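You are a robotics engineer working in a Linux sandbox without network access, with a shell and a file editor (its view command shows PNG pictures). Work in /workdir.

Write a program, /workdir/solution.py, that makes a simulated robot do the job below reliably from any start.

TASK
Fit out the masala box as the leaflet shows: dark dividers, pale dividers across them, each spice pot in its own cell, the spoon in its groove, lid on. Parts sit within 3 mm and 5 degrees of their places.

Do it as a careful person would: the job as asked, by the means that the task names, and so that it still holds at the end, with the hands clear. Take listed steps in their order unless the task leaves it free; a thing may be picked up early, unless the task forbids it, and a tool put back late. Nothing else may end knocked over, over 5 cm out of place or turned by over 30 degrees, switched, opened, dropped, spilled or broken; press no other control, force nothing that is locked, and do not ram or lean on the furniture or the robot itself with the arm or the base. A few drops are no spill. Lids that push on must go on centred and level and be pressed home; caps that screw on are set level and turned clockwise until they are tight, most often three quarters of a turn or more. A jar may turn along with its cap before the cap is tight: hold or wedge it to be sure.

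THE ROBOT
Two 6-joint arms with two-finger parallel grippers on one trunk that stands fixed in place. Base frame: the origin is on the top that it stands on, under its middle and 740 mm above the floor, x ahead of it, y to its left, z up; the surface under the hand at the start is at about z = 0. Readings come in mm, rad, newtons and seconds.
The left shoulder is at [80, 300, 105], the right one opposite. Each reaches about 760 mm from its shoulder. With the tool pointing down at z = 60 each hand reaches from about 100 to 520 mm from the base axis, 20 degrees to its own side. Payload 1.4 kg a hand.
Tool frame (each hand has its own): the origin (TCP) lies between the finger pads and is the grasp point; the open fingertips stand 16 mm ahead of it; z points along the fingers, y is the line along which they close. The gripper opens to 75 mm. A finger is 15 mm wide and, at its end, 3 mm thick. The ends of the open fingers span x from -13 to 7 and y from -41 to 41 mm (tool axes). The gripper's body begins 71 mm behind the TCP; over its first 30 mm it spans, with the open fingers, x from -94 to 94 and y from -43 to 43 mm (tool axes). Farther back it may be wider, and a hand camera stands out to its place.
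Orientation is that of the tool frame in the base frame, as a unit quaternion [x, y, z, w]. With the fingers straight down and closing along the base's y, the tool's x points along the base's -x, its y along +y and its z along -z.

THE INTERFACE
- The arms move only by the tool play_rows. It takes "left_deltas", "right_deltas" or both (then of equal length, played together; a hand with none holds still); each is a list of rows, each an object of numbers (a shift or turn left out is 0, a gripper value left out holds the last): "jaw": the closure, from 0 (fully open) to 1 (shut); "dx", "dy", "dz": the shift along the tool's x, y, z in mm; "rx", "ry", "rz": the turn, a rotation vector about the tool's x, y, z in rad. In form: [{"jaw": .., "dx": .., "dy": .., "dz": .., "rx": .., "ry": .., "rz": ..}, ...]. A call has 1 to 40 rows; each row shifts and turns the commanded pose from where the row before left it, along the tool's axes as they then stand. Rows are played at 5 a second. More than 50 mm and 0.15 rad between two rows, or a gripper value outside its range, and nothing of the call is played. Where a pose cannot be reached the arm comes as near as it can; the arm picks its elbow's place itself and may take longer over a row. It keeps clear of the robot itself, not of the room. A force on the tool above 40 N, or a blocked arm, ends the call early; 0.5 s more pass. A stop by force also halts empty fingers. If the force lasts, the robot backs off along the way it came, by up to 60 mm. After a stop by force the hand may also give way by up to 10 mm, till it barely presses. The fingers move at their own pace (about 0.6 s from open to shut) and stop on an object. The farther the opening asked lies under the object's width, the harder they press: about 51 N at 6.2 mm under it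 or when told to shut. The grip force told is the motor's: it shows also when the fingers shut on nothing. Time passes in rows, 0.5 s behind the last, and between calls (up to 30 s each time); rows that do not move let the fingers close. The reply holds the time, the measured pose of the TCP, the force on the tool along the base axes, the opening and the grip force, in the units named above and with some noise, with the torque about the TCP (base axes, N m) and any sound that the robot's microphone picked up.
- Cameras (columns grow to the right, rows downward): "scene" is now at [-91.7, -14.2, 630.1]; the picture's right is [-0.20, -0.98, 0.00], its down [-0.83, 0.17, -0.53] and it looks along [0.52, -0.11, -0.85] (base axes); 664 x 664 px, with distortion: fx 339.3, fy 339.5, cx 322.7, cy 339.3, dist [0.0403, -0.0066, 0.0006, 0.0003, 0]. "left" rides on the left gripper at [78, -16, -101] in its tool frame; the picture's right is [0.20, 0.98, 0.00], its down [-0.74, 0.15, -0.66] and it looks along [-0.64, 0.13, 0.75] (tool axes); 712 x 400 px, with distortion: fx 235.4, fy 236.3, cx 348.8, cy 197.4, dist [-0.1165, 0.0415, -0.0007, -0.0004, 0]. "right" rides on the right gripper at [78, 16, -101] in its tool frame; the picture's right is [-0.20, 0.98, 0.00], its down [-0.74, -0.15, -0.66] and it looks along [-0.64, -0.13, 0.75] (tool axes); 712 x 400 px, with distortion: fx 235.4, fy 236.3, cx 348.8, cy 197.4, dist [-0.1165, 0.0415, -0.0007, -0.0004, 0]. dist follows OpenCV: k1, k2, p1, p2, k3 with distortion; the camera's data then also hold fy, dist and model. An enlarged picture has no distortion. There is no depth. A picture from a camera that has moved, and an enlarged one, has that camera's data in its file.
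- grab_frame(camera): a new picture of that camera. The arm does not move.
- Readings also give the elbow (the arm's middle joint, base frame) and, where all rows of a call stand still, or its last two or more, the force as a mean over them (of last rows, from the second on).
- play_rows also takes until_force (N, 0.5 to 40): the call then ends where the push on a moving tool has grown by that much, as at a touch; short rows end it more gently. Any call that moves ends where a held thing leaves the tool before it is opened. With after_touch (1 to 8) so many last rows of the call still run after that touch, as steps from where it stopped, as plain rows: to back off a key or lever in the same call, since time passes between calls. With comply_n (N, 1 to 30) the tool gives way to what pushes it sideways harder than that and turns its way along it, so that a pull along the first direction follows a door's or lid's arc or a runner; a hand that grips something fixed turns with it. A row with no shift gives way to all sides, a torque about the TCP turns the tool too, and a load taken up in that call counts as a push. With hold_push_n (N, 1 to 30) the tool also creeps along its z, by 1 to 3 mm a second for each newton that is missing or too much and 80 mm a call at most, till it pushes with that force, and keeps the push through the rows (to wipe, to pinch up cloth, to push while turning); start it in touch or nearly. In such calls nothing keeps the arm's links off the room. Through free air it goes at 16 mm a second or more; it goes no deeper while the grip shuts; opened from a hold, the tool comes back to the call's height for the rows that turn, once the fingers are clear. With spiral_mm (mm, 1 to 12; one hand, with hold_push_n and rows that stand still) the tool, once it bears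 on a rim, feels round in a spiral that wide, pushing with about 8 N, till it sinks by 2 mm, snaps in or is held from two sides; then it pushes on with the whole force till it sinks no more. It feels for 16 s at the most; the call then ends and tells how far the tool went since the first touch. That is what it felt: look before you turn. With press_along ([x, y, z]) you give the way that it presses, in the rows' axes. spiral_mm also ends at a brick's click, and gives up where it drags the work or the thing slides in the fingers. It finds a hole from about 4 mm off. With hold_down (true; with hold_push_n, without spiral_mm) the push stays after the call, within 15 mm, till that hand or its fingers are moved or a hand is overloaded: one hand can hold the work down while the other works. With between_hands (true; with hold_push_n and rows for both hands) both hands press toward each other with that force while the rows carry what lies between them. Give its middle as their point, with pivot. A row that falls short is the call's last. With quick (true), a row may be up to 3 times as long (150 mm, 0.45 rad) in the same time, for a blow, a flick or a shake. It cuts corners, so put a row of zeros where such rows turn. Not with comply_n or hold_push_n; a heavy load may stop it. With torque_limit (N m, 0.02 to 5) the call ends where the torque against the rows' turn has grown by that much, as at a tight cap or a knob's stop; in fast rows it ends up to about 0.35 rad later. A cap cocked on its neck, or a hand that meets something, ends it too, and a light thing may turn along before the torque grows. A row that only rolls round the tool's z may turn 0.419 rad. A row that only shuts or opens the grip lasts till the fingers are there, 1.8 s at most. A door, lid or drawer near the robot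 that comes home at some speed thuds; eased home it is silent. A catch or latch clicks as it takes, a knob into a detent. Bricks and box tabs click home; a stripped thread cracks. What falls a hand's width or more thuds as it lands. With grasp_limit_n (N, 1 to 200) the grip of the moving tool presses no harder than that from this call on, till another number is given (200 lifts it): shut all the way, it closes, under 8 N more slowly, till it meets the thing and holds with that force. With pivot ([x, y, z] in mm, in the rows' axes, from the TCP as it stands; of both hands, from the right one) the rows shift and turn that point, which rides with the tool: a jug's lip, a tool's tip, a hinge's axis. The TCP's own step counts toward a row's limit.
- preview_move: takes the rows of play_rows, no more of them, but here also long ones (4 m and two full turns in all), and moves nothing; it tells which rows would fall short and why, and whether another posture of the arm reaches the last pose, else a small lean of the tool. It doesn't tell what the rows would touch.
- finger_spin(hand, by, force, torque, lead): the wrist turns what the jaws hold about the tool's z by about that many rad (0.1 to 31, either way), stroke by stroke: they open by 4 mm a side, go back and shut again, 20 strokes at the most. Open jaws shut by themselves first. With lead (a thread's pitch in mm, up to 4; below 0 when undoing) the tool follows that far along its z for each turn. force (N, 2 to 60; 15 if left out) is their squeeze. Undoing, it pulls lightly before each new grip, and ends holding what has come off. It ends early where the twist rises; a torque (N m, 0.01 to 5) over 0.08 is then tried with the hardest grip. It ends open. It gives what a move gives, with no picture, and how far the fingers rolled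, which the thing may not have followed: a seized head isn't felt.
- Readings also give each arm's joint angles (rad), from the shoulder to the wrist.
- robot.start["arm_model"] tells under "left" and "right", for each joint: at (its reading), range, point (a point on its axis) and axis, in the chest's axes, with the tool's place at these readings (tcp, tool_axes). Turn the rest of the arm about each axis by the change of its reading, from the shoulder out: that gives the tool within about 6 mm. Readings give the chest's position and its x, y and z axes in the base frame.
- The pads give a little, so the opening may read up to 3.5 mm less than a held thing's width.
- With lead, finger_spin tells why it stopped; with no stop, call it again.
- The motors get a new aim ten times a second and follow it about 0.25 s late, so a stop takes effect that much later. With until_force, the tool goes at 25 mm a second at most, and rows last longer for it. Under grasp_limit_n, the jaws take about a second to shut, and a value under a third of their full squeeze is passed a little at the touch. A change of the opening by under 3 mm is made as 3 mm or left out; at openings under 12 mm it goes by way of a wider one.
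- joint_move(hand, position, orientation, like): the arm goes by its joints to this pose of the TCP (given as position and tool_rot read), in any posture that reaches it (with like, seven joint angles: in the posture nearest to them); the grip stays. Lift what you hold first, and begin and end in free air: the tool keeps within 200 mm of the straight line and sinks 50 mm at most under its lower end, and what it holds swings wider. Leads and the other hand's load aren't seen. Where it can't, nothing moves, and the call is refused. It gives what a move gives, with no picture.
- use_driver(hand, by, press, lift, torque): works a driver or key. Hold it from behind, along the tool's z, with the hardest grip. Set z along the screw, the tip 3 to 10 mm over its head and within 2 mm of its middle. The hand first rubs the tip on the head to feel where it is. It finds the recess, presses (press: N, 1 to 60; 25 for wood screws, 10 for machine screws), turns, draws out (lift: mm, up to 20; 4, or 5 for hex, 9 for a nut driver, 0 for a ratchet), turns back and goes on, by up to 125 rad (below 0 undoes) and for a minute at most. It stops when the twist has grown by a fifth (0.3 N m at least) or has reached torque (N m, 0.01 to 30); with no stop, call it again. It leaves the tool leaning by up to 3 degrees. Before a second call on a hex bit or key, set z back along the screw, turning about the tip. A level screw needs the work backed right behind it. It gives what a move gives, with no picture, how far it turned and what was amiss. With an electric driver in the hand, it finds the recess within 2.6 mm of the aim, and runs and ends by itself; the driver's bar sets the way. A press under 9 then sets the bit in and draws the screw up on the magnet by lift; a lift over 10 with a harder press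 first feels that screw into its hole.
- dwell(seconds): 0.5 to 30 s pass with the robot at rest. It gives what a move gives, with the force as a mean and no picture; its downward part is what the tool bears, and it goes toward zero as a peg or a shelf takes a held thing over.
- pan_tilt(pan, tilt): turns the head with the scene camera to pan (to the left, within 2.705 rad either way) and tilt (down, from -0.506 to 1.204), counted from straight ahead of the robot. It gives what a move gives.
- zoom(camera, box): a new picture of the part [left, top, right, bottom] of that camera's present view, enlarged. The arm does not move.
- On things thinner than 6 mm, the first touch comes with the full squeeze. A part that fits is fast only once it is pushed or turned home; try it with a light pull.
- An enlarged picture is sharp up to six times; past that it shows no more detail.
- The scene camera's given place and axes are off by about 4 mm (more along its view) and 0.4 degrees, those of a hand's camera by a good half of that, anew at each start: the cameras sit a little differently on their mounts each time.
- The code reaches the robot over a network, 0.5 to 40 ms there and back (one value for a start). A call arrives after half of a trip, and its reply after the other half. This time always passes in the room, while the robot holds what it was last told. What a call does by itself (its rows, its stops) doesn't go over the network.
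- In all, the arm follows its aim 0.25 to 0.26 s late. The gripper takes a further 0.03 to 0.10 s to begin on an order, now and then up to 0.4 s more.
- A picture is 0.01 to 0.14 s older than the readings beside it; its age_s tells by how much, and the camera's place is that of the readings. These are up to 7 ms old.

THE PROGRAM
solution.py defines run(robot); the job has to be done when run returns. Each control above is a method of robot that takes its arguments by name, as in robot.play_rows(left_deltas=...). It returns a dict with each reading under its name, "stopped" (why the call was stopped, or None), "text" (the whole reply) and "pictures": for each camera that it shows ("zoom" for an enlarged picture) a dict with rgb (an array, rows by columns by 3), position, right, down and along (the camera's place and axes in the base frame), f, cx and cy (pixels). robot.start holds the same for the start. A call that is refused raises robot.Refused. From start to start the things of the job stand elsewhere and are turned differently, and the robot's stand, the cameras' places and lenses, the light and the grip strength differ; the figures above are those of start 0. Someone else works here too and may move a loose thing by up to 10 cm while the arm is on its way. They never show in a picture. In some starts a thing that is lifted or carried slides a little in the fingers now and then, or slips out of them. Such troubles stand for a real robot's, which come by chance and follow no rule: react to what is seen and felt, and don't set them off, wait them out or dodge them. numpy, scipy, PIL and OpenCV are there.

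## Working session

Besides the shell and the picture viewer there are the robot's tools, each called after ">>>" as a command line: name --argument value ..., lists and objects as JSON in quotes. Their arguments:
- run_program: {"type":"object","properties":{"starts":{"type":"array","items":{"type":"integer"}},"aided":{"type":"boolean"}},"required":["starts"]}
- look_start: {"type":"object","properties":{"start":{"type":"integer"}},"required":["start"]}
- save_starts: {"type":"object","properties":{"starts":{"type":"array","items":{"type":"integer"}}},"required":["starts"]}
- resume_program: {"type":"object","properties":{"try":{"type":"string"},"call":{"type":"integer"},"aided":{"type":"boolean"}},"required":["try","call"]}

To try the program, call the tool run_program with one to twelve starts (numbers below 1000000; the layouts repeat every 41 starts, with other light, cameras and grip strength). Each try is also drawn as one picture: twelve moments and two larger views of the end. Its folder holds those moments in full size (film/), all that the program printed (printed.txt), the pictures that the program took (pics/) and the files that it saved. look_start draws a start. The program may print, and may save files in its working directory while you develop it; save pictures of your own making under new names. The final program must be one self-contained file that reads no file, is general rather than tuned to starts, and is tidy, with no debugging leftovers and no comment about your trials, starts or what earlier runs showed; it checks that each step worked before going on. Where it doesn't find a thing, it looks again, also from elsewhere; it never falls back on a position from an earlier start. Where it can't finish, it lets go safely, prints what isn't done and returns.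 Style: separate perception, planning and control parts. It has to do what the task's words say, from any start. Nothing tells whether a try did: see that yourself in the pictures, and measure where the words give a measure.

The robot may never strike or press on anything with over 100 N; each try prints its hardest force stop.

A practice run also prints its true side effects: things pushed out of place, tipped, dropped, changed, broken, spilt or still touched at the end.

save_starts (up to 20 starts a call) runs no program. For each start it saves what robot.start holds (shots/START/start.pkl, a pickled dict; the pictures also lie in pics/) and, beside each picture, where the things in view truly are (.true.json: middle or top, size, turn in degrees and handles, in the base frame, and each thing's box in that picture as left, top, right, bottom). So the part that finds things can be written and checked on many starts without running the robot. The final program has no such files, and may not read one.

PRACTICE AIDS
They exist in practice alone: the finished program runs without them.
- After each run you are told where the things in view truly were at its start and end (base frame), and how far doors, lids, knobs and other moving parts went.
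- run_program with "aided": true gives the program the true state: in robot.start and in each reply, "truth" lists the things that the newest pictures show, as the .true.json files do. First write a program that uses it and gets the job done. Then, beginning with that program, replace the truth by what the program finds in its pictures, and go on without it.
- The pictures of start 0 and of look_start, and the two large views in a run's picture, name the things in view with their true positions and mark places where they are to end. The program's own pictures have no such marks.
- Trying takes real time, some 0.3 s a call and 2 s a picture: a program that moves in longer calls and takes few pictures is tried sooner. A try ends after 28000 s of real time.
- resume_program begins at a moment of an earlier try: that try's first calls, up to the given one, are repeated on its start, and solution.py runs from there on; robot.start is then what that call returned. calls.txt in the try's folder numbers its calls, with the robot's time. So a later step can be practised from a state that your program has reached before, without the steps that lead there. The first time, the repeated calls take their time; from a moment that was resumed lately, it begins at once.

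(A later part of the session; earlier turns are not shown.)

```bash
cd /workdir; mkdir -p dev; cat > dev/summ.py <<'E'
import json,pickle,numpy as np
for s in range(40):
    T={}
    for c in ['scene','left','right']:
        for t in json.load(open(f'shots/{s}/pics/000_{c}.true.json'))['things']:
            T[(t['name'],tuple(t['centre']))]=t
    d=pickle.load(open(f'shots/{s}/start.pkl','rb'))
    sc=d['pictures']['scene']
    print(s,'f',sc['f'],sc['rgb'].shape,sc['position'],d['head pan, tilt'],'hand f',d['pictures']['left']['f'],d['pictures']['left']['rgb'].shape, d['left_position'],d['right_position'],d['chest position'])
    print('   ',' | '.join(f"{t['name'].split()[0] if 'pot' in t['name'] or 'div' in t['name'] else t['name'].split()[-1]} {t['centre'][0]:.0f},{t['centre'][1]:.0f}"+('' if 'pot' in t['name'] else f" y{t['yaw']:.0f}") for t in T.values()))
    print('   ',set((t['name'].split()[-1],tuple(t['size']),tuple(t['foot_top_z'])) for t in T.values()))
E
python3 dev/summ.py
```

```text
0 f 339.3 (664, 664, 3) [-91.7 -14.2 630.1] [-0.204, 1.009] hand f 235.4 (400, 712, 3) [398.5, 296.3, 111.4] [398.6, -297.1, 118.9] [-0.0, 0.1, 105.1]
    box 369,-158 y-91 | dark 441,98 y9 | pale 450,43 y9 | dark 446,70 y9 | pale 455,15 y9 | yellow 104,-153 | red 203,40 | green 149,-452 | black 619,171 | white 305,198 | brown 205,-313 | orange 343,339 | pink 86,122 | beige 290,99 | spoon 193,-209 y-70 | lid 427,-430 y15
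    {('spoon', (112.0, 22.0, 7.0), (12.0, 19.0)), ('pot', (50.0, 50.0, 42.0), (0.0, 42.0)), ('box', (196.0, 228.0, 34.0), (0.0, 34.0)), ('lid', (196.0, 228.0, 56.0), (0.0, 56.0)), ('divider', (175.0, 4.0, 26.0), (6.0, 32.0))}
1 f 251.1 (664, 664, 3) [-87.   -2.7 633.9] [-0.037, 0.955] hand f 235.4 (400, 712, 3) [396.9, 296.3, 112.9] [399.0, -297.0, 119.1] [0.1, -0.1, 104.9]
    box 327,-53 y-89 | dark 414,191 y-13 | pale 401,136 y-13 | dark 407,164 y-13 | pale 395,109 y-13 | yellow 100,-148 | red 469,402 | green 221,-394 | black 142,70 | white 306,318 | brown 218,-488 | orange 229,464 | pink 199,154 | beige 548,279 | spoon 166,-69 y-83 | lid 390,-327 y4
    {('spoon', (112.0, 22.0, 7.0), (12.0, 19.0)), ('pot', (50.0, 50.0, 42.0), (0.0, 42.0)), ('box', (196.0, 228.0, 34.0), (0.0, 34.0)), ('lid', (196.0, 228.0, 56.0), (0.0, 56.0)), ('divider', (175.0, 4.0, 26.0), (6.0, 32.0))}
2 f 328.0 (664, 664, 3) [-88.8  15.1 633.6] [0.209, 0.96] hand f 235.4 (400, 712, 3) [396.6, 296.2, 112.0] [398.3, -296.1, 118.8] [0.1, -0.0, 105.0]
    box 387,135 y-85 | dark 348,388 y19 | pale 366,335 y19 | dark 357,361 y19 | pale 375,308 y19 | yellow 170,293 | red 151,491 | green 183,-150 | white 280,585 | brown 213,16 | orange 97,101 | pink 583,502 | beige 303,484 | spoon 199,189 y-127 | lid 473,-235 y-81 | divider 361,348 y-71
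    {('spoon', (112.0, 22.0, 7.0), (12.0, 19.0)), ('pot', (50.0, 50.0, 42.0), (0.0, 42.0)), ('box', (196.0, 228.0, 34.0), (0.0, 34.0)), ('lid', (196.0, 228.0, 56.0), (0.0, 56.0)), ('divider', (175.0, 4.0, 26.0), (6.0, 32.0)), ('rest', (100.0, 110.0, 15.0), (0.0, 15.0))}
3 f 255.0 (664, 664, 3) [-88.7 -15.3 633.7] [-0.211, 0.958] hand f 235.4 (400, 712, 3) [398.1, 296.9, 112.6] [398.3, -296.7, 119.2] [0.1, -0.2, 105.0]
    box 413,-97 y-98 | dark 425,131 y-2 | pale 423,75 y-2 | dark 424,103 y-2 | pale 422,47 y-2 | yellow 470,-281 | red 281,312 | green 168,-536 | black 139,197 | white 489,309 | brown 214,-350 | orange 200,11 | pink 257,178 | beige 412,220 | spoon 182,-141 y-101 | lid 413,-486 y-105
    {('spoon', (112.0, 22.0, 7.0), (12.0, 19.0)), ('pot', (50.0, 50.0, 42.0), (0.0, 42.0)), ('box', (196.0, 228.0, 34.0), (0.0, 34.0)), ('lid', (196.0, 228.0, 56.0), (0.0, 56.0)), ('divider', (175.0, 4.0, 26.0), (6.0, 32.0))}
4 f 247.0 (664, 664, 3) [-86.4 -16.2 636.9] [-0.216, 0.916] hand f 235.4 (400, 712, 3) [397.6, 296.6, 112.4] [399.1, -297.0, 118.9] [0.1, -0.1, 105.0]
    box 401,-223 y-160 | dark 399,71 y14 | pale 413,16 y14 | dark 406,44 y14 | pale 420,-11 y14 | yellow 166,-436 | red 218,158 | green 258,-458 | black 149,-70 | white 443,307 | brown 183,-320 | orange 160,70 | pink 307,207 | beige 496,151 | spoon 213,-146 y-98 | lid 491,-528 y-101
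    {('spoon', (112.0, 22.0, 7.0), (12.0, 19.0)), ('pot', (50.0, 50.0, 42.0), (0.0, 42.0)), ('box', (196.0, 228.0, 34.0), (0.0, 34.0)), ('lid', (196.0, 228.0, 56.0), (0.0, 56.0)), ('divider', (175.0, 4.0, 26.0), (6.0, 32.0))}
5 f 285.9 (664, 664, 3) [-90.8  -7.  629.8] [-0.099, 1.012] hand f 235.4 (400, 712, 3) [400.5, 296.0, 102.9] [399.9, -296.2, 117.5] [-0.2, 0.1, 104.9]
    box 374,-259 y-85 | dark 400,76 y3 | pale 402,21 y3 | dark 401,49 y3 | pale 404,-7 y3 | yellow 174,-274 | red 171,83 | green 114,-137 | black 444,-82 | white 278,311 | brown 189,-364 | orange 173,-21 | pink 341,161 | beige 429,147 | spoon 199,-121 y-112 | lid 400,-511 y79
    {('spoon', (112.0, 22.0, 7.0), (12.0, 19.0)), ('pot', (50.0, 50.0, 42.0), (0.0, 42.0)), ('box', (196.0, 228.0, 34.0), (0.0, 34.0)), ('lid', (196.0, 228.0, 56.0), (0.0, 56.0)), ('divider', (175.0, 4.0, 26.0), (6.0, 32.0))}
6 f 337.1 (664, 664, 3) [-100.    22.1  624.3] [0.353, 1.096] hand f 235.4 (400, 712, 3) [398.1, 296.5, 124.1] [395.2, -296.4, 124.0] [0.0, 0.1, 104.9]
    box 409,160 y-89 | dark 403,397 y18 | pale 420,343 y18 | dark 411,370 y18 | pale 428,317 y18 | yellow 134,-95 | red 161,231 | green 141,73 | black 494,631 | white 172,570 | brown 258,-5 | orange 87,458 | pink 273,392 | spoon 235,211 y-73 | lid 420,-100 y0 | divider 415,357 y-72
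    {('spoon', (112.0, 22.0, 7.0), (12.0, 19.0)), ('pot', (50.0, 50.0, 42.0), (0.0, 42.0)), ('box', (196.0, 228.0, 34.0), (0.0, 34.0)), ('lid', (196.0, 228.0, 56.0), (0.0, 56.0)), ('divider', (175.0, 4.0, 26.0), (6.0, 32.0)), ('rest', (100.0, 110.0, 15.0), (0.0, 15.0))}
7 f 282.1 (664, 664, 3) [-85.7  -1.4 635.5] [-0.019, 0.935] hand f 235.4 (400, 712, 3) [398.9, 296.2, 113.1] [397.3, -296.3, 120.2] [-0.2, -0.0, 105.0]
    box 391,-54 y-93 | dark 406,182 y12 | pale 417,127 y12 | dark 412,154 y12 | pale 423,100 y12 | yellow 139,-96 | red 513,258 | green 151,-205 | black 237,117 | white 337,408 | brown 196,-301 | orange 129,35 | pink 329,260 | beige 422,283 | spoon 231,-85 y-102 | lid 420,-308 y-6
    {('spoon', (112.0, 22.0, 7.0), (12.0, 19.0)), ('pot', (50.0, 50.0, 42.0), (0.0, 42.0)), ('box', (196.0, 228.0, 34.0), (0.0, 34.0)), ('lid', (196.0, 228.0, 56.0), (0.0, 56.0)), ('divider', (175.0, 4.0, 26.0), (6.0, 32.0))}
8 f 331.1 (664, 664, 3) [-8.910e+01  4.000e-01  6.314e+02] [0.005, 0.991] hand f 235.4 (400, 712, 3) [398.9, 296.4, 117.0] [399.1, -296.5, 119.0] [0.1, 0.1, 104.9]
    box 428,-52 y-93 | dark 429,161 y-2 | pale 427,105 y-2 | dark 428,133 y-2 | pale 426,77 y-2 | yellow 250,-260 | red 526,243 | green 231,-383 | black 269,420 | white 408,385 | brown 149,-192 | orange 417,217 | pink 125,99 | beige 269,126 | spoon 247,-96 y-124 | lid 405,-294 y-4
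    {('spoon', (112.0, 22.0, 7.0), (12.0, 19.0)), ('pot', (50.0, 50.0, 42.0), (0.0, 42.0)), ('box', (196.0, 228.0, 34.0), (0.0, 34.0)), ('lid', (196.0, 228.0, 56.0), (0.0, 56.0)), ('divider', (175.0, 4.0, 26.0), (6.0, 32.0))}
9 f 312.8 (664, 664, 3) [-89.2   9.  632. ] [0.126, 0.983] hand f 235.4 (400, 712, 3) [396.7, 296.2, 111.2] [398.5, -297.1, 117.9] [0.0, 0.0, 104.9]
    box 388,72 y-93 | dark 421,286 y-2 | pale 419,230 y-2 | dark 420,258 y-2 | pale 418,202 y-2 | yellow 149,-242 | red 343,517 | green 142,-91 | white 229,281 | brown 97,62 | orange 394,416 | pink 403,339 | beige 483,380 | spoon 190,123 y-97 | lid 385,-254 y12 | divider 419,244 y-92
    {('spoon', (112.0, 22.0, 7.0), (12.0, 19.0)), ('pot', (50.0, 50.0, 42.0), (0.0, 42.0)), ('box', (196.0, 228.0, 34.0), (0.0, 34.0)), ('lid', (196.0, 228.0, 56.0), (0.0, 56.0)), ('divider', (175.0, 4.0, 26.0), (6.0, 32.0)), ('rest', (100.0, 110.0, 15.0), (0.0, 15.0))}
10 f 269.9 (664, 664, 3) [-95.2 -20.  628. ] [-0.3, 1.038] hand f 235.4 (400, 712, 3) [398.5, 296.8, 109.3] [399.9, -296.4, 116.2] [-0.1, 0.4, 104.9]
    box 397,-135 y-83 | dark 459,113 y-7 | pale 452,58 y-7 | dark 455,85 y-7 | pale 448,30 y-7 | yellow 173,-281 | red 175,22 | green 174,-499 | black 275,47 | white 373,217 | brown 196,-357 | orange 132,-90 | pink 606,159 | beige 106,125 | spoon 226,-109 y-96 | lid 409,-452 y-15
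    {('spoon', (112.0, 22.0, 7.0), (12.0, 19.0)), ('pot', (50.0, 50.0, 42.0), (0.0, 42.0)), ('box', (196.0, 228.0, 34.0), (0.0, 34.0)), ('lid', (196.0, 228.0, 56.0), (0.0, 56.0)), ('divider', (175.0, 4.0, 26.0), (6.0, 32.0))}
11 f 337.5 (664, 664, 3) [-99.3 -25.8 626.2] [-0.403, 1.066] hand f 235.4 (400, 712, 3) [397.5, 296.2, 112.2] [398.9, -296.5, 118.7] [-0.1, 0.2, 105.0]
    box 374,-262 y-93 | dark 359,-7 y-6 | pale 353,-63 y-6 | dark 356,-35 y-6 | pale 350,-91 y-6 | red 138,154 | green 179,-534 | black 183,47 | white 136,-46 | brown 151,-176 | orange 327,92 | pink 600,87 | beige 498,99 | spoon 217,-263 y-99 | lid 423,-539 y8 | rest 217,-263 y-99
    {('spoon', (112.0, 22.0, 7.0), (12.0, 19.0)), ('rest', (80.0, 30.0, 12.0), (0.0, 12.0)), ('pot', (50.0, 50.0, 42.0), (0.0, 42.0)), ('box', (196.0, 228.0, 34.0), (0.0, 34.0)), ('lid', (196.0, 228.0, 56.0), (0.0, 56.0)), ('divider', (175.0, 4.0, 26.0), (6.0, 32.0))}
12 f 298.4 (664, 664, 3) [-92.7   2.3 627.5] [0.033, 1.047] hand f 235.4 (400, 712, 3) [398.5, 295.9, 123.9] [306.6, -296.9, 126.8] [-0.1, -0.1, 104.8]
    box 383,56 y-131 | dark 556,226 y-53 | pale 511,192 y-53 | dark 533,209 y-53 | pale 488,175 y-53 | yellow 121,179 | red 764,219 | green 87,71 | black 225,262 | white 726,430 | brown 36,145 | orange 352,356 | pink 489,382 | beige 560,316 | spoon 249,143 y-137 | lid 190,-127 y-50
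    {('spoon', (112.0, 22.0, 7.0), (12.0, 19.0)), ('pot', (50.0, 50.0, 42.0), (0.0, 42.0)), ('box', (196.0, 228.0, 34.0), (0.0, 34.0)), ('lid', (196.0, 228.0, 56.0), (0.0, 56.0)), ('divider', (175.0, 4.0, 26.0), (6.0, 32.0))}
13 f 282.9 (664, 664, 3) [-100.4  -14.9  622.1] [-0.246, 1.131] hand f 235.4 (400, 712, 3) [397.2, 296.8, 119.8] [398.3, -296.4, 120.7] [-0.1, -0.1, 105.1]
    box 393,-168 y-91 | dark 436,96 y3 | pale 439,40 y3 | dark 437,68 y3 | pale 440,12 y3 | yellow 214,-346 | red 222,-16 | green 141,-439 | black 112,-164 | white 153,192 | brown 238,-463 | orange 510,232 | pink 85,70 | beige 218,95 | spoon 227,-187 y-92 | lid 410,-447 y0
    {('spoon', (112.0, 22.0, 7.0), (12.0, 19.0)), ('pot', (50.0, 50.0, 42.0), (0.0, 42.0)), ('box', (196.0, 228.0, 34.0), (0.0, 34.0)), ('lid', (196.0, 228.0, 56.0), (0.0, 56.0)), ('divider', (175.0, 4.0, 26.0), (6.0, 32.0))}
14 f 300.7 (664, 664, 3) [-92.6 -15.4 629.5] [-0.225, 1.018] hand f 235.4 (400, 712, 3) [397.5, 296.3, 114.9] [399.0, -296.5, 121.0] [0.0, 0.1, 104.9]
    box 420,-82 y-84 | dark 346,192 y-13 | pale 333,137 y-13 | dark 340,164 y-13 | pale 327,110 y-13 | yellow 133,-493 | red 248,46 | green 262,-256 | black 499,174 | white 418,283 | brown 500,-257 | orange 119,-67 | pink 310,351 | beige 124,176 | spoon 244,-131 y-116 | lid 497,-482 y-111
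    {('spoon', (112.0, 22.0, 7.0), (12.0, 19.0)), ('pot', (50.0, 50.0, 42.0), (0.0, 42.0)), ('box', (196.0, 228.0, 34.0), (0.0, 34.0)), ('lid', (196.0, 228.0, 56.0), (0.0, 56.0)), ('divider', (175.0, 4.0, 26.0), (6.0, 32.0))}
15 f 253.7 (664, 664, 3) [-86.1  28.1 642.1] [0.363, 0.848] hand f 235.4 (400, 712, 3) [187.5, 630.6, 111.7] [398.5, -296.1, 119.0] [0.2, -0.1, 105.0]
    box 393,218 y-177 | dark 401,493 y6 | pale 407,437 y6 | dark 404,465 y6 | pale 410,409 y6 | yellow 181,75 | red 312,616 | green 235,-142 | black 65,474 | white 210,695 | brown 242,-31 | orange 398,608 | pink 216,402 | beige 482,674 | spoon 250,208 y-77 | lid 439,-105 y-173
    {('spoon', (112.0, 22.0, 7.0), (12.0, 19.0)), ('pot', (50.0, 50.0, 42.0), (0.0, 42.0)), ('box', (196.0, 228.0, 34.0), (0.0, 34.0)), ('lid', (196.0, 228.0, 56.0), (0.0, 56.0)), ('divider', (175.0, 4.0, 26.0), (6.0, 32.0))}
16 f 296.5 (664, 664, 3) [-97.8 -12.9 623.8] [-0.206, 1.103] hand f 235.4 (400, 712, 3) [398.4, 296.4, 114.3] [398.1, -296.2, 120.6] [-0.2, -0.1, 104.9]
    box 397,-89 y-87 | dark 409,133 y-5 | pale 405,77 y-5 | dark 407,105 y-5 | pale 402,50 y-5 | yellow 183,-285 | red 97,154 | green 197,-481 | black 184,201 | white 456,318 | brown 134,-190 | orange 224,40 | pink 124,-69 | beige 417,216 | spoon 203,-101 y-97 | lid 413,-342 y170
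    {('spoon', (112.0, 22.0, 7.0), (12.0, 19.0)), ('pot', (50.0, 50.0, 42.0), (0.0, 42.0)), ('box', (196.0, 228.0, 34.0), (0.0, 34.0)), ('lid', (196.0, 228.0, 56.0), (0.0, 56.0)), ('divider', (175.0, 4.0, 26.0), (6.0, 32.0))}
17 f 277.9 (664, 664, 3) [-9.870e+01 -5.000e-01  6.207e+02] [-0.009, 1.14] hand f 235.4 (400, 712, 3) [398.4, 296.3, 112.5] [399.0, -296.4, 119.1] [0.1, -0.1, 105.1]
    box 324,-54 y-97 | dark 315,184 y-6 | pale 309,128 y-6 | dark 312,156 y-6 | pale 306,100 y-6 | yellow 166,-286 | red 318,266 | green -54,-305 | black 32,116 | white 396,380 | brown 5,-162 | orange 121,128 | pink 255,419 | beige 519,248 | spoon 129,-64 y-129 | lid 320,-305 y0
    {('spoon', (112.0, 22.0, 7.0), (12.0, 19.0)), ('pot', (50.0, 50.0, 42.0), (0.0, 42.0)), ('box', (196.0, 228.0, 34.0), (0.0, 34.0)), ('lid', (196.0, 228.0, 56.0), (0.0, 56.0)), ('divider', (175.0, 4.0, 26.0), (6.0, 32.0))}
18 f 251.8 (664, 664, 3) [-91.   16.4 631.4] [0.234, 0.991] hand f 235.4 (400, 712, 3) [398.9, 296.4, 118.8] [394.6, -296.4, 123.0] [0.2, -0.0, 105.2]
    box 392,157 y-89 | dark 416,377 y2 | pale 418,321 y2 | dark 417,349 y2 | pale 420,293 y2 | yellow 103,64 | red 440,469 | green 118,-45 | black 278,334 | white 202,429 | brown 145,-181 | orange 351,441 | pink 149,213 | beige 282,614 | spoon 214,68 y-115 | lid 391,-138 y-7
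    {('spoon', (112.0, 22.0, 7.0), (12.0, 19.0)), ('pot', (50.0, 50.0, 42.0), (0.0, 42.0)), ('box', (196.0, 228.0, 34.0), (0.0, 34.0)), ('lid', (196.0, 228.0, 56.0), (0.0, 56.0)), ('divider', (175.0, 4.0, 26.0), (6.0, 32.0))}
19 f 261.0 (664, 664, 3) [-96.6 -23.8 627.9] [-0.358, 1.04] hand f 235.4 (400, 712, 3) [399.0, 296.8, 118.7] [397.0, -296.8, 122.6] [0.0, 0.0, 105.1]
    box 390,-242 y-87 | dark 407,-22 y8 | pale 415,-78 y8 | dark 411,-50 y8 | pale 419,-105 y8 | yellow 113,-424 | red 240,-63 | green 151,-574 | black 374,235 | white 312,126 | brown 201,-455 | orange 144,-159 | pink 228,33 | beige 568,95 | spoon 216,-175 y-80 | lid 351,-517 y2
    {('spoon', (112.0, 22.0, 7.0), (12.0, 19.0)), ('pot', (50.0, 50.0, 42.0), (0.0, 42.0)), ('box', (196.0, 228.0, 34.0), (0.0, 34.0)), ('lid', (196.0, 228.0, 56.0), (0.0, 56.0)), ('divider', (175.0, 4.0, 26.0), (6.0, 32.0))}
20 f 329.5 (664, 664, 3) [-90.4   4.2 630. ] [0.061, 1.009] hand f 235.4 (400, 712, 3) [398.3, 296.4, 110.5] [398.5, -296.2, 116.8] [0.1, 0.1, 105.0]
    box 412,47 y-85 | dark 415,293 y-11 | pale 404,238 y-11 | dark 410,265 y-11 | pale 399,210 y-11 | yellow 248,-169 | red 377,440 | green 411,-394 | black 236,183 | white 618,293 | brown 108,-149 | orange 140,-64 | pink 456,516 | beige 174,288 | spoon 237,70 y-77 | lid 438,-212 y1
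    {('spoon', (112.0, 22.0, 7.0), (12.0, 19.0)), ('pot', (50.0, 50.0, 42.0), (0.0, 42.0)), ('box', (196.0, 228.0, 34.0), (0.0, 34.0)), ('lid', (196.0, 228.0, 56.0), (0.0, 56.0)), ('divider', (175.0, 4.0, 26.0), (6.0, 32.0))}
21 f 245.4 (664, 664, 3) [-99.4 -16.1 623.2] [-0.26, 1.114] hand f 235.4 (400, 712, 3) [395.7, 296.6, 110.3] [399.4, -296.9, 117.2] [0.0, 0.1, 105.0]
    box 411,-112 y-95 | dark 441,134 y-8 | pale 433,78 y-8 | dark 437,106 y-8 | pale 429,50 y-8 | yellow 164,-208 | red 271,99 | green 264,-405 | black 299,246 | white 562,307 | brown 186,-526 | orange 104,30 | pink 499,219 | beige 380,297 | spoon 203,-96 y-119 | lid 420,-350 y0
    {('spoon', (112.0, 22.0, 7.0), (12.0, 19.0)), ('pot', (50.0, 50.0, 42.0), (0.0, 42.0)), ('box', (196.0, 228.0, 34.0), (0.0, 34.0)), ('lid', (196.0, 228.0, 56.0), (0.0, 56.0)), ('divider', (175.0, 4.0, 26.0), (6.0, 32.0))}
22 f 282.3 (664, 664, 3) [-97.  -12.5 624.5] [-0.197, 1.093] hand f 235.4 (400, 712, 3) [396.8, 296.5, 112.0] [397.8, -296.1, 119.2] [-0.1, 0.1, 104.9]
    box 421,-132 y-89 | dark 452,82 y-7 | pale 445,26 y-7 | dark 448,54 y-7 | pale 442,-1 y-7 | yellow 145,-37 | red 139,120 | green 134,-432 | black 205,40 | white 474,152 | brown 171,-255 | orange 304,219 | pink 589,271 | beige 390,309 | spoon 228,-106 y-98 | lid 392,-394 y-75
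    {('spoon', (112.0, 22.0, 7.0), (12.0, 19.0)), ('pot', (50.0, 50.0, 42.0), (0.0, 42.0)), ('box', (196.0, 228.0, 34.0), (0.0, 34.0)), ('lid', (196.0, 228.0, 56.0), (0.0, 56.0)), ('divider', (175.0, 4.0, 26.0), (6.0, 32.0))}
23 f 319.9 (664, 664, 3) [-88.2  -9.8 633.3] [-0.134, 0.965] hand f 235.4 (400, 712, 3) [397.9, 295.8, 112.3] [398.2, -296.0, 119.7] [0.0, -0.1, 105.1]
    box 395,-93 y-88 | dark 432,156 y1 | pale 433,100 y1 | dark 433,128 y1 | pale 433,72 y1 | yellow 179,-291 | red 262,412 | green 125,-462 | black 213,177 | white 332,246 | brown 332,-238 | orange 274,80 | pink 128,75 | beige 473,251 | spoon 217,-109 y-56 | lid 346,-450 y171
    {('spoon', (112.0, 22.0, 7.0), (12.0, 19.0)), ('pot', (50.0, 50.0, 42.0), (0.0, 42.0)), ('box', (196.0, 228.0, 34.0), (0.0, 34.0)), ('lid', (196.0, 228.0, 56.0), (0.0, 56.0)), ('divider', (175.0, 4.0, 26.0), (6.0, 32.0))}
24 f 331.1 (664, 664, 3) [-85.1  -9.2 636.9] [-0.122, 0.915] hand f 235.4 (400, 712, 3) [397.0, 296.4, 111.0] [398.2, -296.6, 117.7] [0.0, 0.1, 104.9]
    box 344,-37 y-83 | dark 394,189 y0 | pale 394,133 y0 | dark 394,161 y0 | pale 394,105 y0 | yellow 269,-491 | red 540,297 | green 219,-244 | black 139,123 | white 420,370 | brown 143,-185 | orange 270,282 | pink 251,164 | beige 449,280 | spoon 147,-27 y-100 | lid 381,-300 y6
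    {('spoon', (112.0, 22.0, 7.0), (12.0, 19.0)), ('pot', (50.0, 50.0, 42.0), (0.0, 42.0)), ('box', (196.0, 228.0, 34.0), (0.0, 34.0)), ('lid', (196.0, 228.0, 56.0), (0.0, 56.0)), ('divider', (175.0, 4.0, 26.0), (6.0, 32.0))}
25 f 249.1 (664, 664, 3) [-103.    34.7  627. ] [0.548, 1.054] hand f 235.4 (400, 712, 3) [189.2, 628.0, 108.5] [398.4, -296.1, 119.8] [0.2, -0.1, 104.8]
    box 384,255 y-87 | dark 435,528 y2 | pale 437,472 y2 | dark 436,500 y2 | pale 438,444 y2 | yellow 179,118 | red 129,648 | green 246,36 | black 423,610 | white 356,684 | brown 134,-45 | orange 69,452 | pink 496,683 | beige 202,371 | spoon 199,259 y-69 | lid 430,13 y0
    {('spoon', (112.0, 22.0, 7.0), (12.0, 19.0)), ('pot', (50.0, 50.0, 42.0), (0.0, 42.0)), ('box', (196.0, 228.0, 34.0), (0.0, 34.0)), ('lid', (196.0, 228.0, 56.0), (0.0, 56.0)), ('divider', (175.0, 4.0, 26.0), (6.0, 32.0))}
26 f 300.0 (664, 664, 3) [-84.7  11.1 637.9] [0.147, 0.902] hand f 235.4 (400, 712, 3) [397.1, 296.6, 114.3] [397.2, -296.6, 121.2] [-0.1, -0.0, 104.9]
    box 388,52 y-94 | dark 436,287 y-6 | pale 431,231 y-6 | dark 434,259 y-6 | pale 428,204 y-6 | yellow 233,-193 | red 469,356 | green 132,-187 | black 389,357 | white 315,437 | brown 134,-7 | orange 209,216 | pink 211,308 | beige 577,312 | spoon 198,103 y-58 | lid 433,-201 y-2
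    {('spoon', (112.0, 22.0, 7.0), (12.0, 19.0)), ('pot', (50.0, 50.0, 42.0), (0.0, 42.0)), ('box', (196.0, 228.0, 34.0), (0.0, 34.0)), ('lid', (196.0, 228.0, 56.0), (0.0, 56.0)), ('divider', (175.0, 4.0, 26.0), (6.0, 32.0))}
27 f 293.4 (664, 664, 3) [-89.    8.4 632.1] [0.119, 0.981] hand f 235.4 (400, 712, 3) [396.9, 296.1, 112.5] [398.7, -296.7, 119.2] [0.1, -0.0, 104.9]
    box 423,39 y-89 | dark 443,280 y-2 | pale 441,224 y-2 | dark 442,252 y-2 | pale 440,196 y-2 | yellow 140,191 | red 506,507 | green 214,-217 | black 335,526 | white 383,381 | brown 309,-388 | orange 153,342 | pink 270,253 | beige 542,375 | spoon 203,41 y-121 | lid 391,-217 y2
    {('spoon', (112.0, 22.0, 7.0), (12.0, 19.0)), ('pot', (50.0, 50.0, 42.0), (0.0, 42.0)), ('box', (196.0, 228.0, 34.0), (0.0, 34.0)), ('lid', (196.0, 228.0, 56.0), (0.0, 56.0)), ('divider', (175.0, 4.0, 26.0), (6.0, 32.0))}
28 f 344.3 (664, 664, 3) [-94.2 -13.7 627.5] [-0.206, 1.047] hand f 235.4 (400, 712, 3) [398.3, 296.3, 115.1] [395.2, -296.6, 122.4] [-0.1, 0.1, 105.0]
    box 391,-174 y-156 | dark 374,97 y-1 | pale 373,41 y-1 | dark 373,69 y-1 | pale 372,13 y-1 | yellow 140,-453 | red 213,139 | green 168,-272 | black 131,139 | white 341,165 | brown 149,-146 | orange 118,-17 | pink 429,179 | beige 406,291 | spoon 217,-142 y-91 | lid 452,-461 y-178
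    {('spoon', (112.0, 22.0, 7.0), (12.0, 19.0)), ('pot', (50.0, 50.0, 42.0), (0.0, 42.0)), ('box', (196.0, 228.0, 34.0), (0.0, 34.0)), ('lid', (196.0, 228.0, 56.0), (0.0, 56.0)), ('divider', (175.0, 4.0, 26.0), (6.0, 32.0))}
29 f 295.0 (664, 664, 3) [-97.9  29.3 628.9] [0.44, 1.026] hand f 235.4 (400, 712, 3) [398.7, 296.2, 122.8] [399.0, -296.1, 118.9] [-0.0, -0.0, 104.9]
    box 407,269 y-90 | dark 338,492 y-7 | pale 331,436 y-7 | dark 335,464 y-7 | pale 328,408 y-7 | yellow 256,112 | red 133,437 | green 148,-105 | black 175,531 | white 604,555 | brown 111,118 | orange 302,577 | pink 253,672 | beige 361,688 | spoon 209,235 y-128 | lid 410,18 y4
    {('spoon', (112.0, 22.0, 7.0), (12.0, 19.0)), ('pot', (50.0, 50.0, 42.0), (0.0, 42.0)), ('box', (196.0, 228.0, 34.0), (0.0, 34.0)), ('lid', (196.0, 228.0, 56.0), (0.0, 56.0)), ('divider', (175.0, 4.0, 26.0), (6.0, 32.0))}
30 f 273.7 (664, 664, 3) [-92.3  -3.6 627.9] [-0.052, 1.04] hand f 235.4 (400, 712, 3) [397.8, 296.9, 112.8] [398.9, -296.9, 118.9] [-0.0, -0.0, 105.0]
    box 417,-50 y-100 | dark 448,184 y-7 | pale 441,128 y-7 | dark 444,156 y-7 | pale 438,100 y-7 | yellow 134,5 | red 375,280 | green 219,-338 | black 222,361 | white 460,399 | brown 164,-225 | orange 287,248 | pink 205,99 | beige 489,311 | spoon 219,-47 y-108 | lid 399,-348 y-79
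    {('spoon', (112.0, 22.0, 7.0), (12.0, 19.0)), ('pot', (50.0, 50.0, 42.0), (0.0, 42.0)), ('box', (196.0, 228.0, 34.0), (0.0, 34.0)), ('lid', (196.0, 228.0, 56.0), (0.0, 56.0)), ('divider', (175.0, 4.0, 26.0), (6.0, 32.0))}
31 f 302.5 (664, 664, 3) [-88.1 -23.9 637.3] [-0.321, 0.911] hand f 235.4 (400, 712, 3) [398.6, 296.5, 112.0] [398.5, -296.7, 118.9] [-0.1, -0.1, 104.8]
    box 386,-128 y-89 | dark 437,113 y8 | pale 445,57 y8 | dark 441,85 y8 | pale 449,30 y8 | red 287,25 | green 161,-513 | black 479,256 | white 197,169 | brown 154,-203 | orange 124,-114 | pink 273,129 | beige 335,221 | spoon 225,-133 y-94 | lid 418,-424 y19 | divider 443,71 y-82
    {('spoon', (112.0, 22.0, 7.0), (12.0, 19.0)), ('pot', (50.0, 50.0, 42.0), (0.0, 42.0)), ('box', (196.0, 228.0, 34.0), (0.0, 34.0)), ('lid', (196.0, 228.0, 56.0), (0.0, 56.0)), ('divider', (175.0, 4.0, 26.0), (6.0, 32.0)), ('rest', (100.0, 110.0, 15.0), (0.0, 15.0))}
32 f 270.3 (664, 664, 3) [-86.1   5.9 635.3] [0.08, 0.937] hand f 235.4 (400, 712, 3) [398.0, 297.5, 107.8] [398.9, -296.4, 116.1] [0.2, 0.1, 104.9]
    box 406,35 y-90 | dark 405,291 y-20 | pale 387,238 y-20 | dark 396,264 y-20 | pale 377,212 y-20 | yellow 256,-121 | red 197,451 | green 262,-310 | black 141,101 | white 477,548 | brown 97,-91 | orange 152,208 | pink 271,351 | beige 346,430 | spoon 197,-13 y-113 | lid 475,-315 y-170
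    {('spoon', (112.0, 22.0, 7.0), (12.0, 19.0)), ('pot', (50.0, 50.0, 42.0), (0.0, 42.0)), ('box', (196.0, 228.0, 34.0), (0.0, 34.0)), ('lid', (196.0, 228.0, 56.0), (0.0, 56.0)), ('divider', (175.0, 4.0, 26.0), (6.0, 32.0))}
33 f 300.1 (664, 664, 3) [-92.   -9.  628.8] [-0.131, 1.026] hand f 235.4 (400, 712, 3) [393.6, 297.0, 113.7] [399.0, -296.3, 119.0] [0.0, -0.1, 105.0]
    box 408,-56 y-98 | dark 421,234 y2 | pale 423,178 y2 | dark 422,206 y2 | pale 424,150 y2 | yellow 106,-35 | red 562,396 | green 165,-436 | black 622,211 | white 109,59 | brown 186,-235 | orange 238,325 | pink 567,312 | beige 388,313 | spoon 240,-118 y-87 | lid 412,-347 y-9
    {('spoon', (112.0, 22.0, 7.0), (12.0, 19.0)), ('pot', (50.0, 50.0, 42.0), (0.0, 42.0)), ('box', (196.0, 228.0, 34.0), (0.0, 34.0)), ('lid', (196.0, 228.0, 56.0), (0.0, 56.0)), ('divider', (175.0, 4.0, 26.0), (6.0, 32.0))}
34 f 280.4 (664, 664, 3) [-92.7 -10.6 628.4] [-0.155, 1.035] hand f 235.4 (400, 712, 3) [394.1, 295.8, 114.7] [399.1, -296.4, 119.0] [0.2, 0.0, 105.0]
    box 411,-155 y-92 | dark 334,64 y-7 | pale 327,8 y-7 | dark 330,36 y-7 | pale 323,-19 y-7 | yellow 158,-496 | red 338,359 | black 91,-139 | white 654,187 | brown 181,-306 | orange 387,274 | pink 475,193 | beige 95,71 | spoon 179,-103 y-73 | lid 388,-466 y1 | divider 329,22 y-97
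    {('spoon', (112.0, 22.0, 7.0), (12.0, 19.0)), ('pot', (50.0, 50.0, 42.0), (0.0, 42.0)), ('box', (196.0, 228.0, 34.0), (0.0, 34.0)), ('lid', (196.0, 228.0, 56.0), (0.0, 56.0)), ('divider', (175.0, 4.0, 26.0), (6.0, 32.0)), ('rest', (100.0, 110.0, 15.0), (0.0, 15.0))}
35 f 254.2 (664, 664, 3) [-95.   10.2 626. ] [0.155, 1.07] hand f 235.4 (400, 712, 3) [398.8, 296.8, 111.9] [398.2, -296.6, 119.3] [-0.1, 0.0, 104.8]
    box 381,62 y180 | dark 421,301 y-2 | pale 419,245 y-2 | dark 420,273 y-2 | pale 418,217 y-2 | yellow 255,-144 | red 162,456 | green 172,-227 | black 154,167 | white 529,361 | brown 115,-55 | orange 274,377 | pink 467,450 | beige 219,264 | spoon 233,114 y-81 | lid 407,-244 y0
    {('spoon', (112.0, 22.0, 7.0), (12.0, 19.0)), ('pot', (50.0, 50.0, 42.0), (0.0, 42.0)), ('box', (196.0, 228.0, 34.0), (0.0, 34.0)), ('lid', (196.0, 228.0, 56.0), (0.0, 56.0)), ('divider', (175.0, 4.0, 26.0), (6.0, 32.0))}
36 f 243.7 (664, 664, 3) [-91.9  -1.3 628.3] [-0.019, 1.035] hand f 235.4 (400, 712, 3) [399.0, 296.0, 117.2] [397.4, -296.7, 121.5] [0.1, 0.0, 105.0]
    box 428,51 y-91 | dark 377,318 y8 | pale 384,263 y8 | dark 380,290 y8 | pale 388,235 y8 | yellow 210,-294 | red 602,371 | green 248,-64 | black 143,94 | white 478,493 | brown 335,-114 | orange 91,7 | pink 279,393 | beige 377,415 | spoon 237,94 y-97 | lid 419,-288 y0
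    {('spoon', (112.0, 22.0, 7.0), (12.0, 19.0)), ('pot', (50.0, 50.0, 42.0), (0.0, 42.0)), ('box', (196.0, 228.0, 34.0), (0.0, 34.0)), ('lid', (196.0, 228.0, 56.0), (0.0, 56.0)), ('divider', (175.0, 4.0, 26.0), (6.0, 32.0))}
37 f 285.5 (664, 664, 3) [-82.5  11.6 641. ] [0.148, 0.862] hand f 235.4 (400, 712, 3) [397.3, 296.5, 109.9] [399.6, -296.4, 116.8] [0.1, 0.2, 105.1]
    box 441,44 y-1 | dark 408,297 y24 | pale 430,246 y24 | dark 419,271 y24 | pale 441,220 y24 | yellow 145,-35 | red 229,232 | green 217,-114 | black 296,-35 | white 392,386 | brown 182,-218 | orange 161,420 | pink 607,359 | beige 461,518 | spoon 282,125 y-80 | lid 399,-236 y-2
    {('spoon', (112.0, 22.0, 7.0), (12.0, 19.0)), ('pot', (50.0, 50.0, 42.0), (0.0, 42.0)), ('box', (196.0, 228.0, 34.0), (0.0, 34.0)), ('lid', (196.0, 228.0, 56.0), (0.0, 56.0)), ('divider', (175.0, 4.0, 26.0), (6.0, 32.0))}
38 f 329.2 (664, 664, 3) [-90.3   9.9 630.8] [0.141, 0.998] hand f 235.4 (400, 712, 3) [393.0, 296.1, 116.4] [398.7, -296.9, 122.1] [-0.1, 0.1, 104.9]
    box 389,44 y-88 | dark 421,265 y-8 | pale 414,209 y-8 | dark 417,237 y-8 | pale 410,181 y-8 | yellow 137,-205 | red 243,262 | green 224,-156 | black 157,220 | white 395,349 | brown 135,-52 | pink 329,486 | beige 496,340 | spoon 239,54 y-87 | lid 406,-193 y2 | divider 416,223 y-98
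    {('spoon', (112.0, 22.0, 7.0), (12.0, 19.0)), ('pot', (50.0, 50.0, 42.0), (0.0, 42.0)), ('box', (196.0, 228.0, 34.0), (0.0, 34.0)), ('lid', (196.0, 228.0, 56.0), (0.0, 56.0)), ('divider', (175.0, 4.0, 26.0), (6.0, 32.0)), ('rest', (100.0, 110.0, 15.0), (0.0, 15.0))}
39 f 294.2 (664, 664, 3) [-84.8 -13.9 638.3] [-0.183, 0.897] hand f 235.4 (400, 712, 3) [397.1, 297.1, 118.2] [398.5, -296.6, 118.6] [0.1, -0.1, 104.9]
    box 373,-26 y-93 | dark 417,210 y26 | pale 441,159 y26 | dark 429,185 y26 | pale 453,134 y26 | yellow 168,-200 | red 280,129 | black 360,357 | white 270,239 | brown 373,-196 | orange 153,-5 | pink 275,339 | beige 599,280 | spoon 218,-64 y-94 | lid 385,-414 y-120 | divider 435,172 y-64
    {('spoon', (112.0, 22.0, 7.0), (12.0, 19.0)), ('pot', (50.0, 50.0, 42.0), (0.0, 42.0)), ('box', (196.0, 228.0, 34.0), (0.0, 34.0)), ('lid', (196.0, 228.0, 56.0), (0.0, 56.0)), ('divider', (175.0, 4.0, 26.0), (6.0, 32.0)), ('rest', (100.0, 110.0, 15.0), (0.0, 15.0))}
```

```bash
cd /workdir; cat > dev/mont.py <<'E'
import pickle,numpy as np,cv2,sys
ims=[]
for s in map(int,sys.argv[2:]):
    d=pickle.load(open(f'shots/{s}/start.pkl','rb'))
    im=cv2.resize(d['pictures']['scene']['rgb'],(664,664))
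    im=im.copy();cv2.putText(im,str(s),(5,30),0,1,(255,255,0),2)
    ims.append(im)
rows=[np.hstack(ims[i:i+3]) for i in range(0,len(ims),3)]
cv2.imwrite(sys.argv[1],np.vstack(rows)[:,:,::-1])
E
python3 dev/mont.py dev/m1.png 2 3 4 5 6 7; python3 dev/mont.py dev/m2.png 8 9 10 11 12 13
```

```text
(no output)
```

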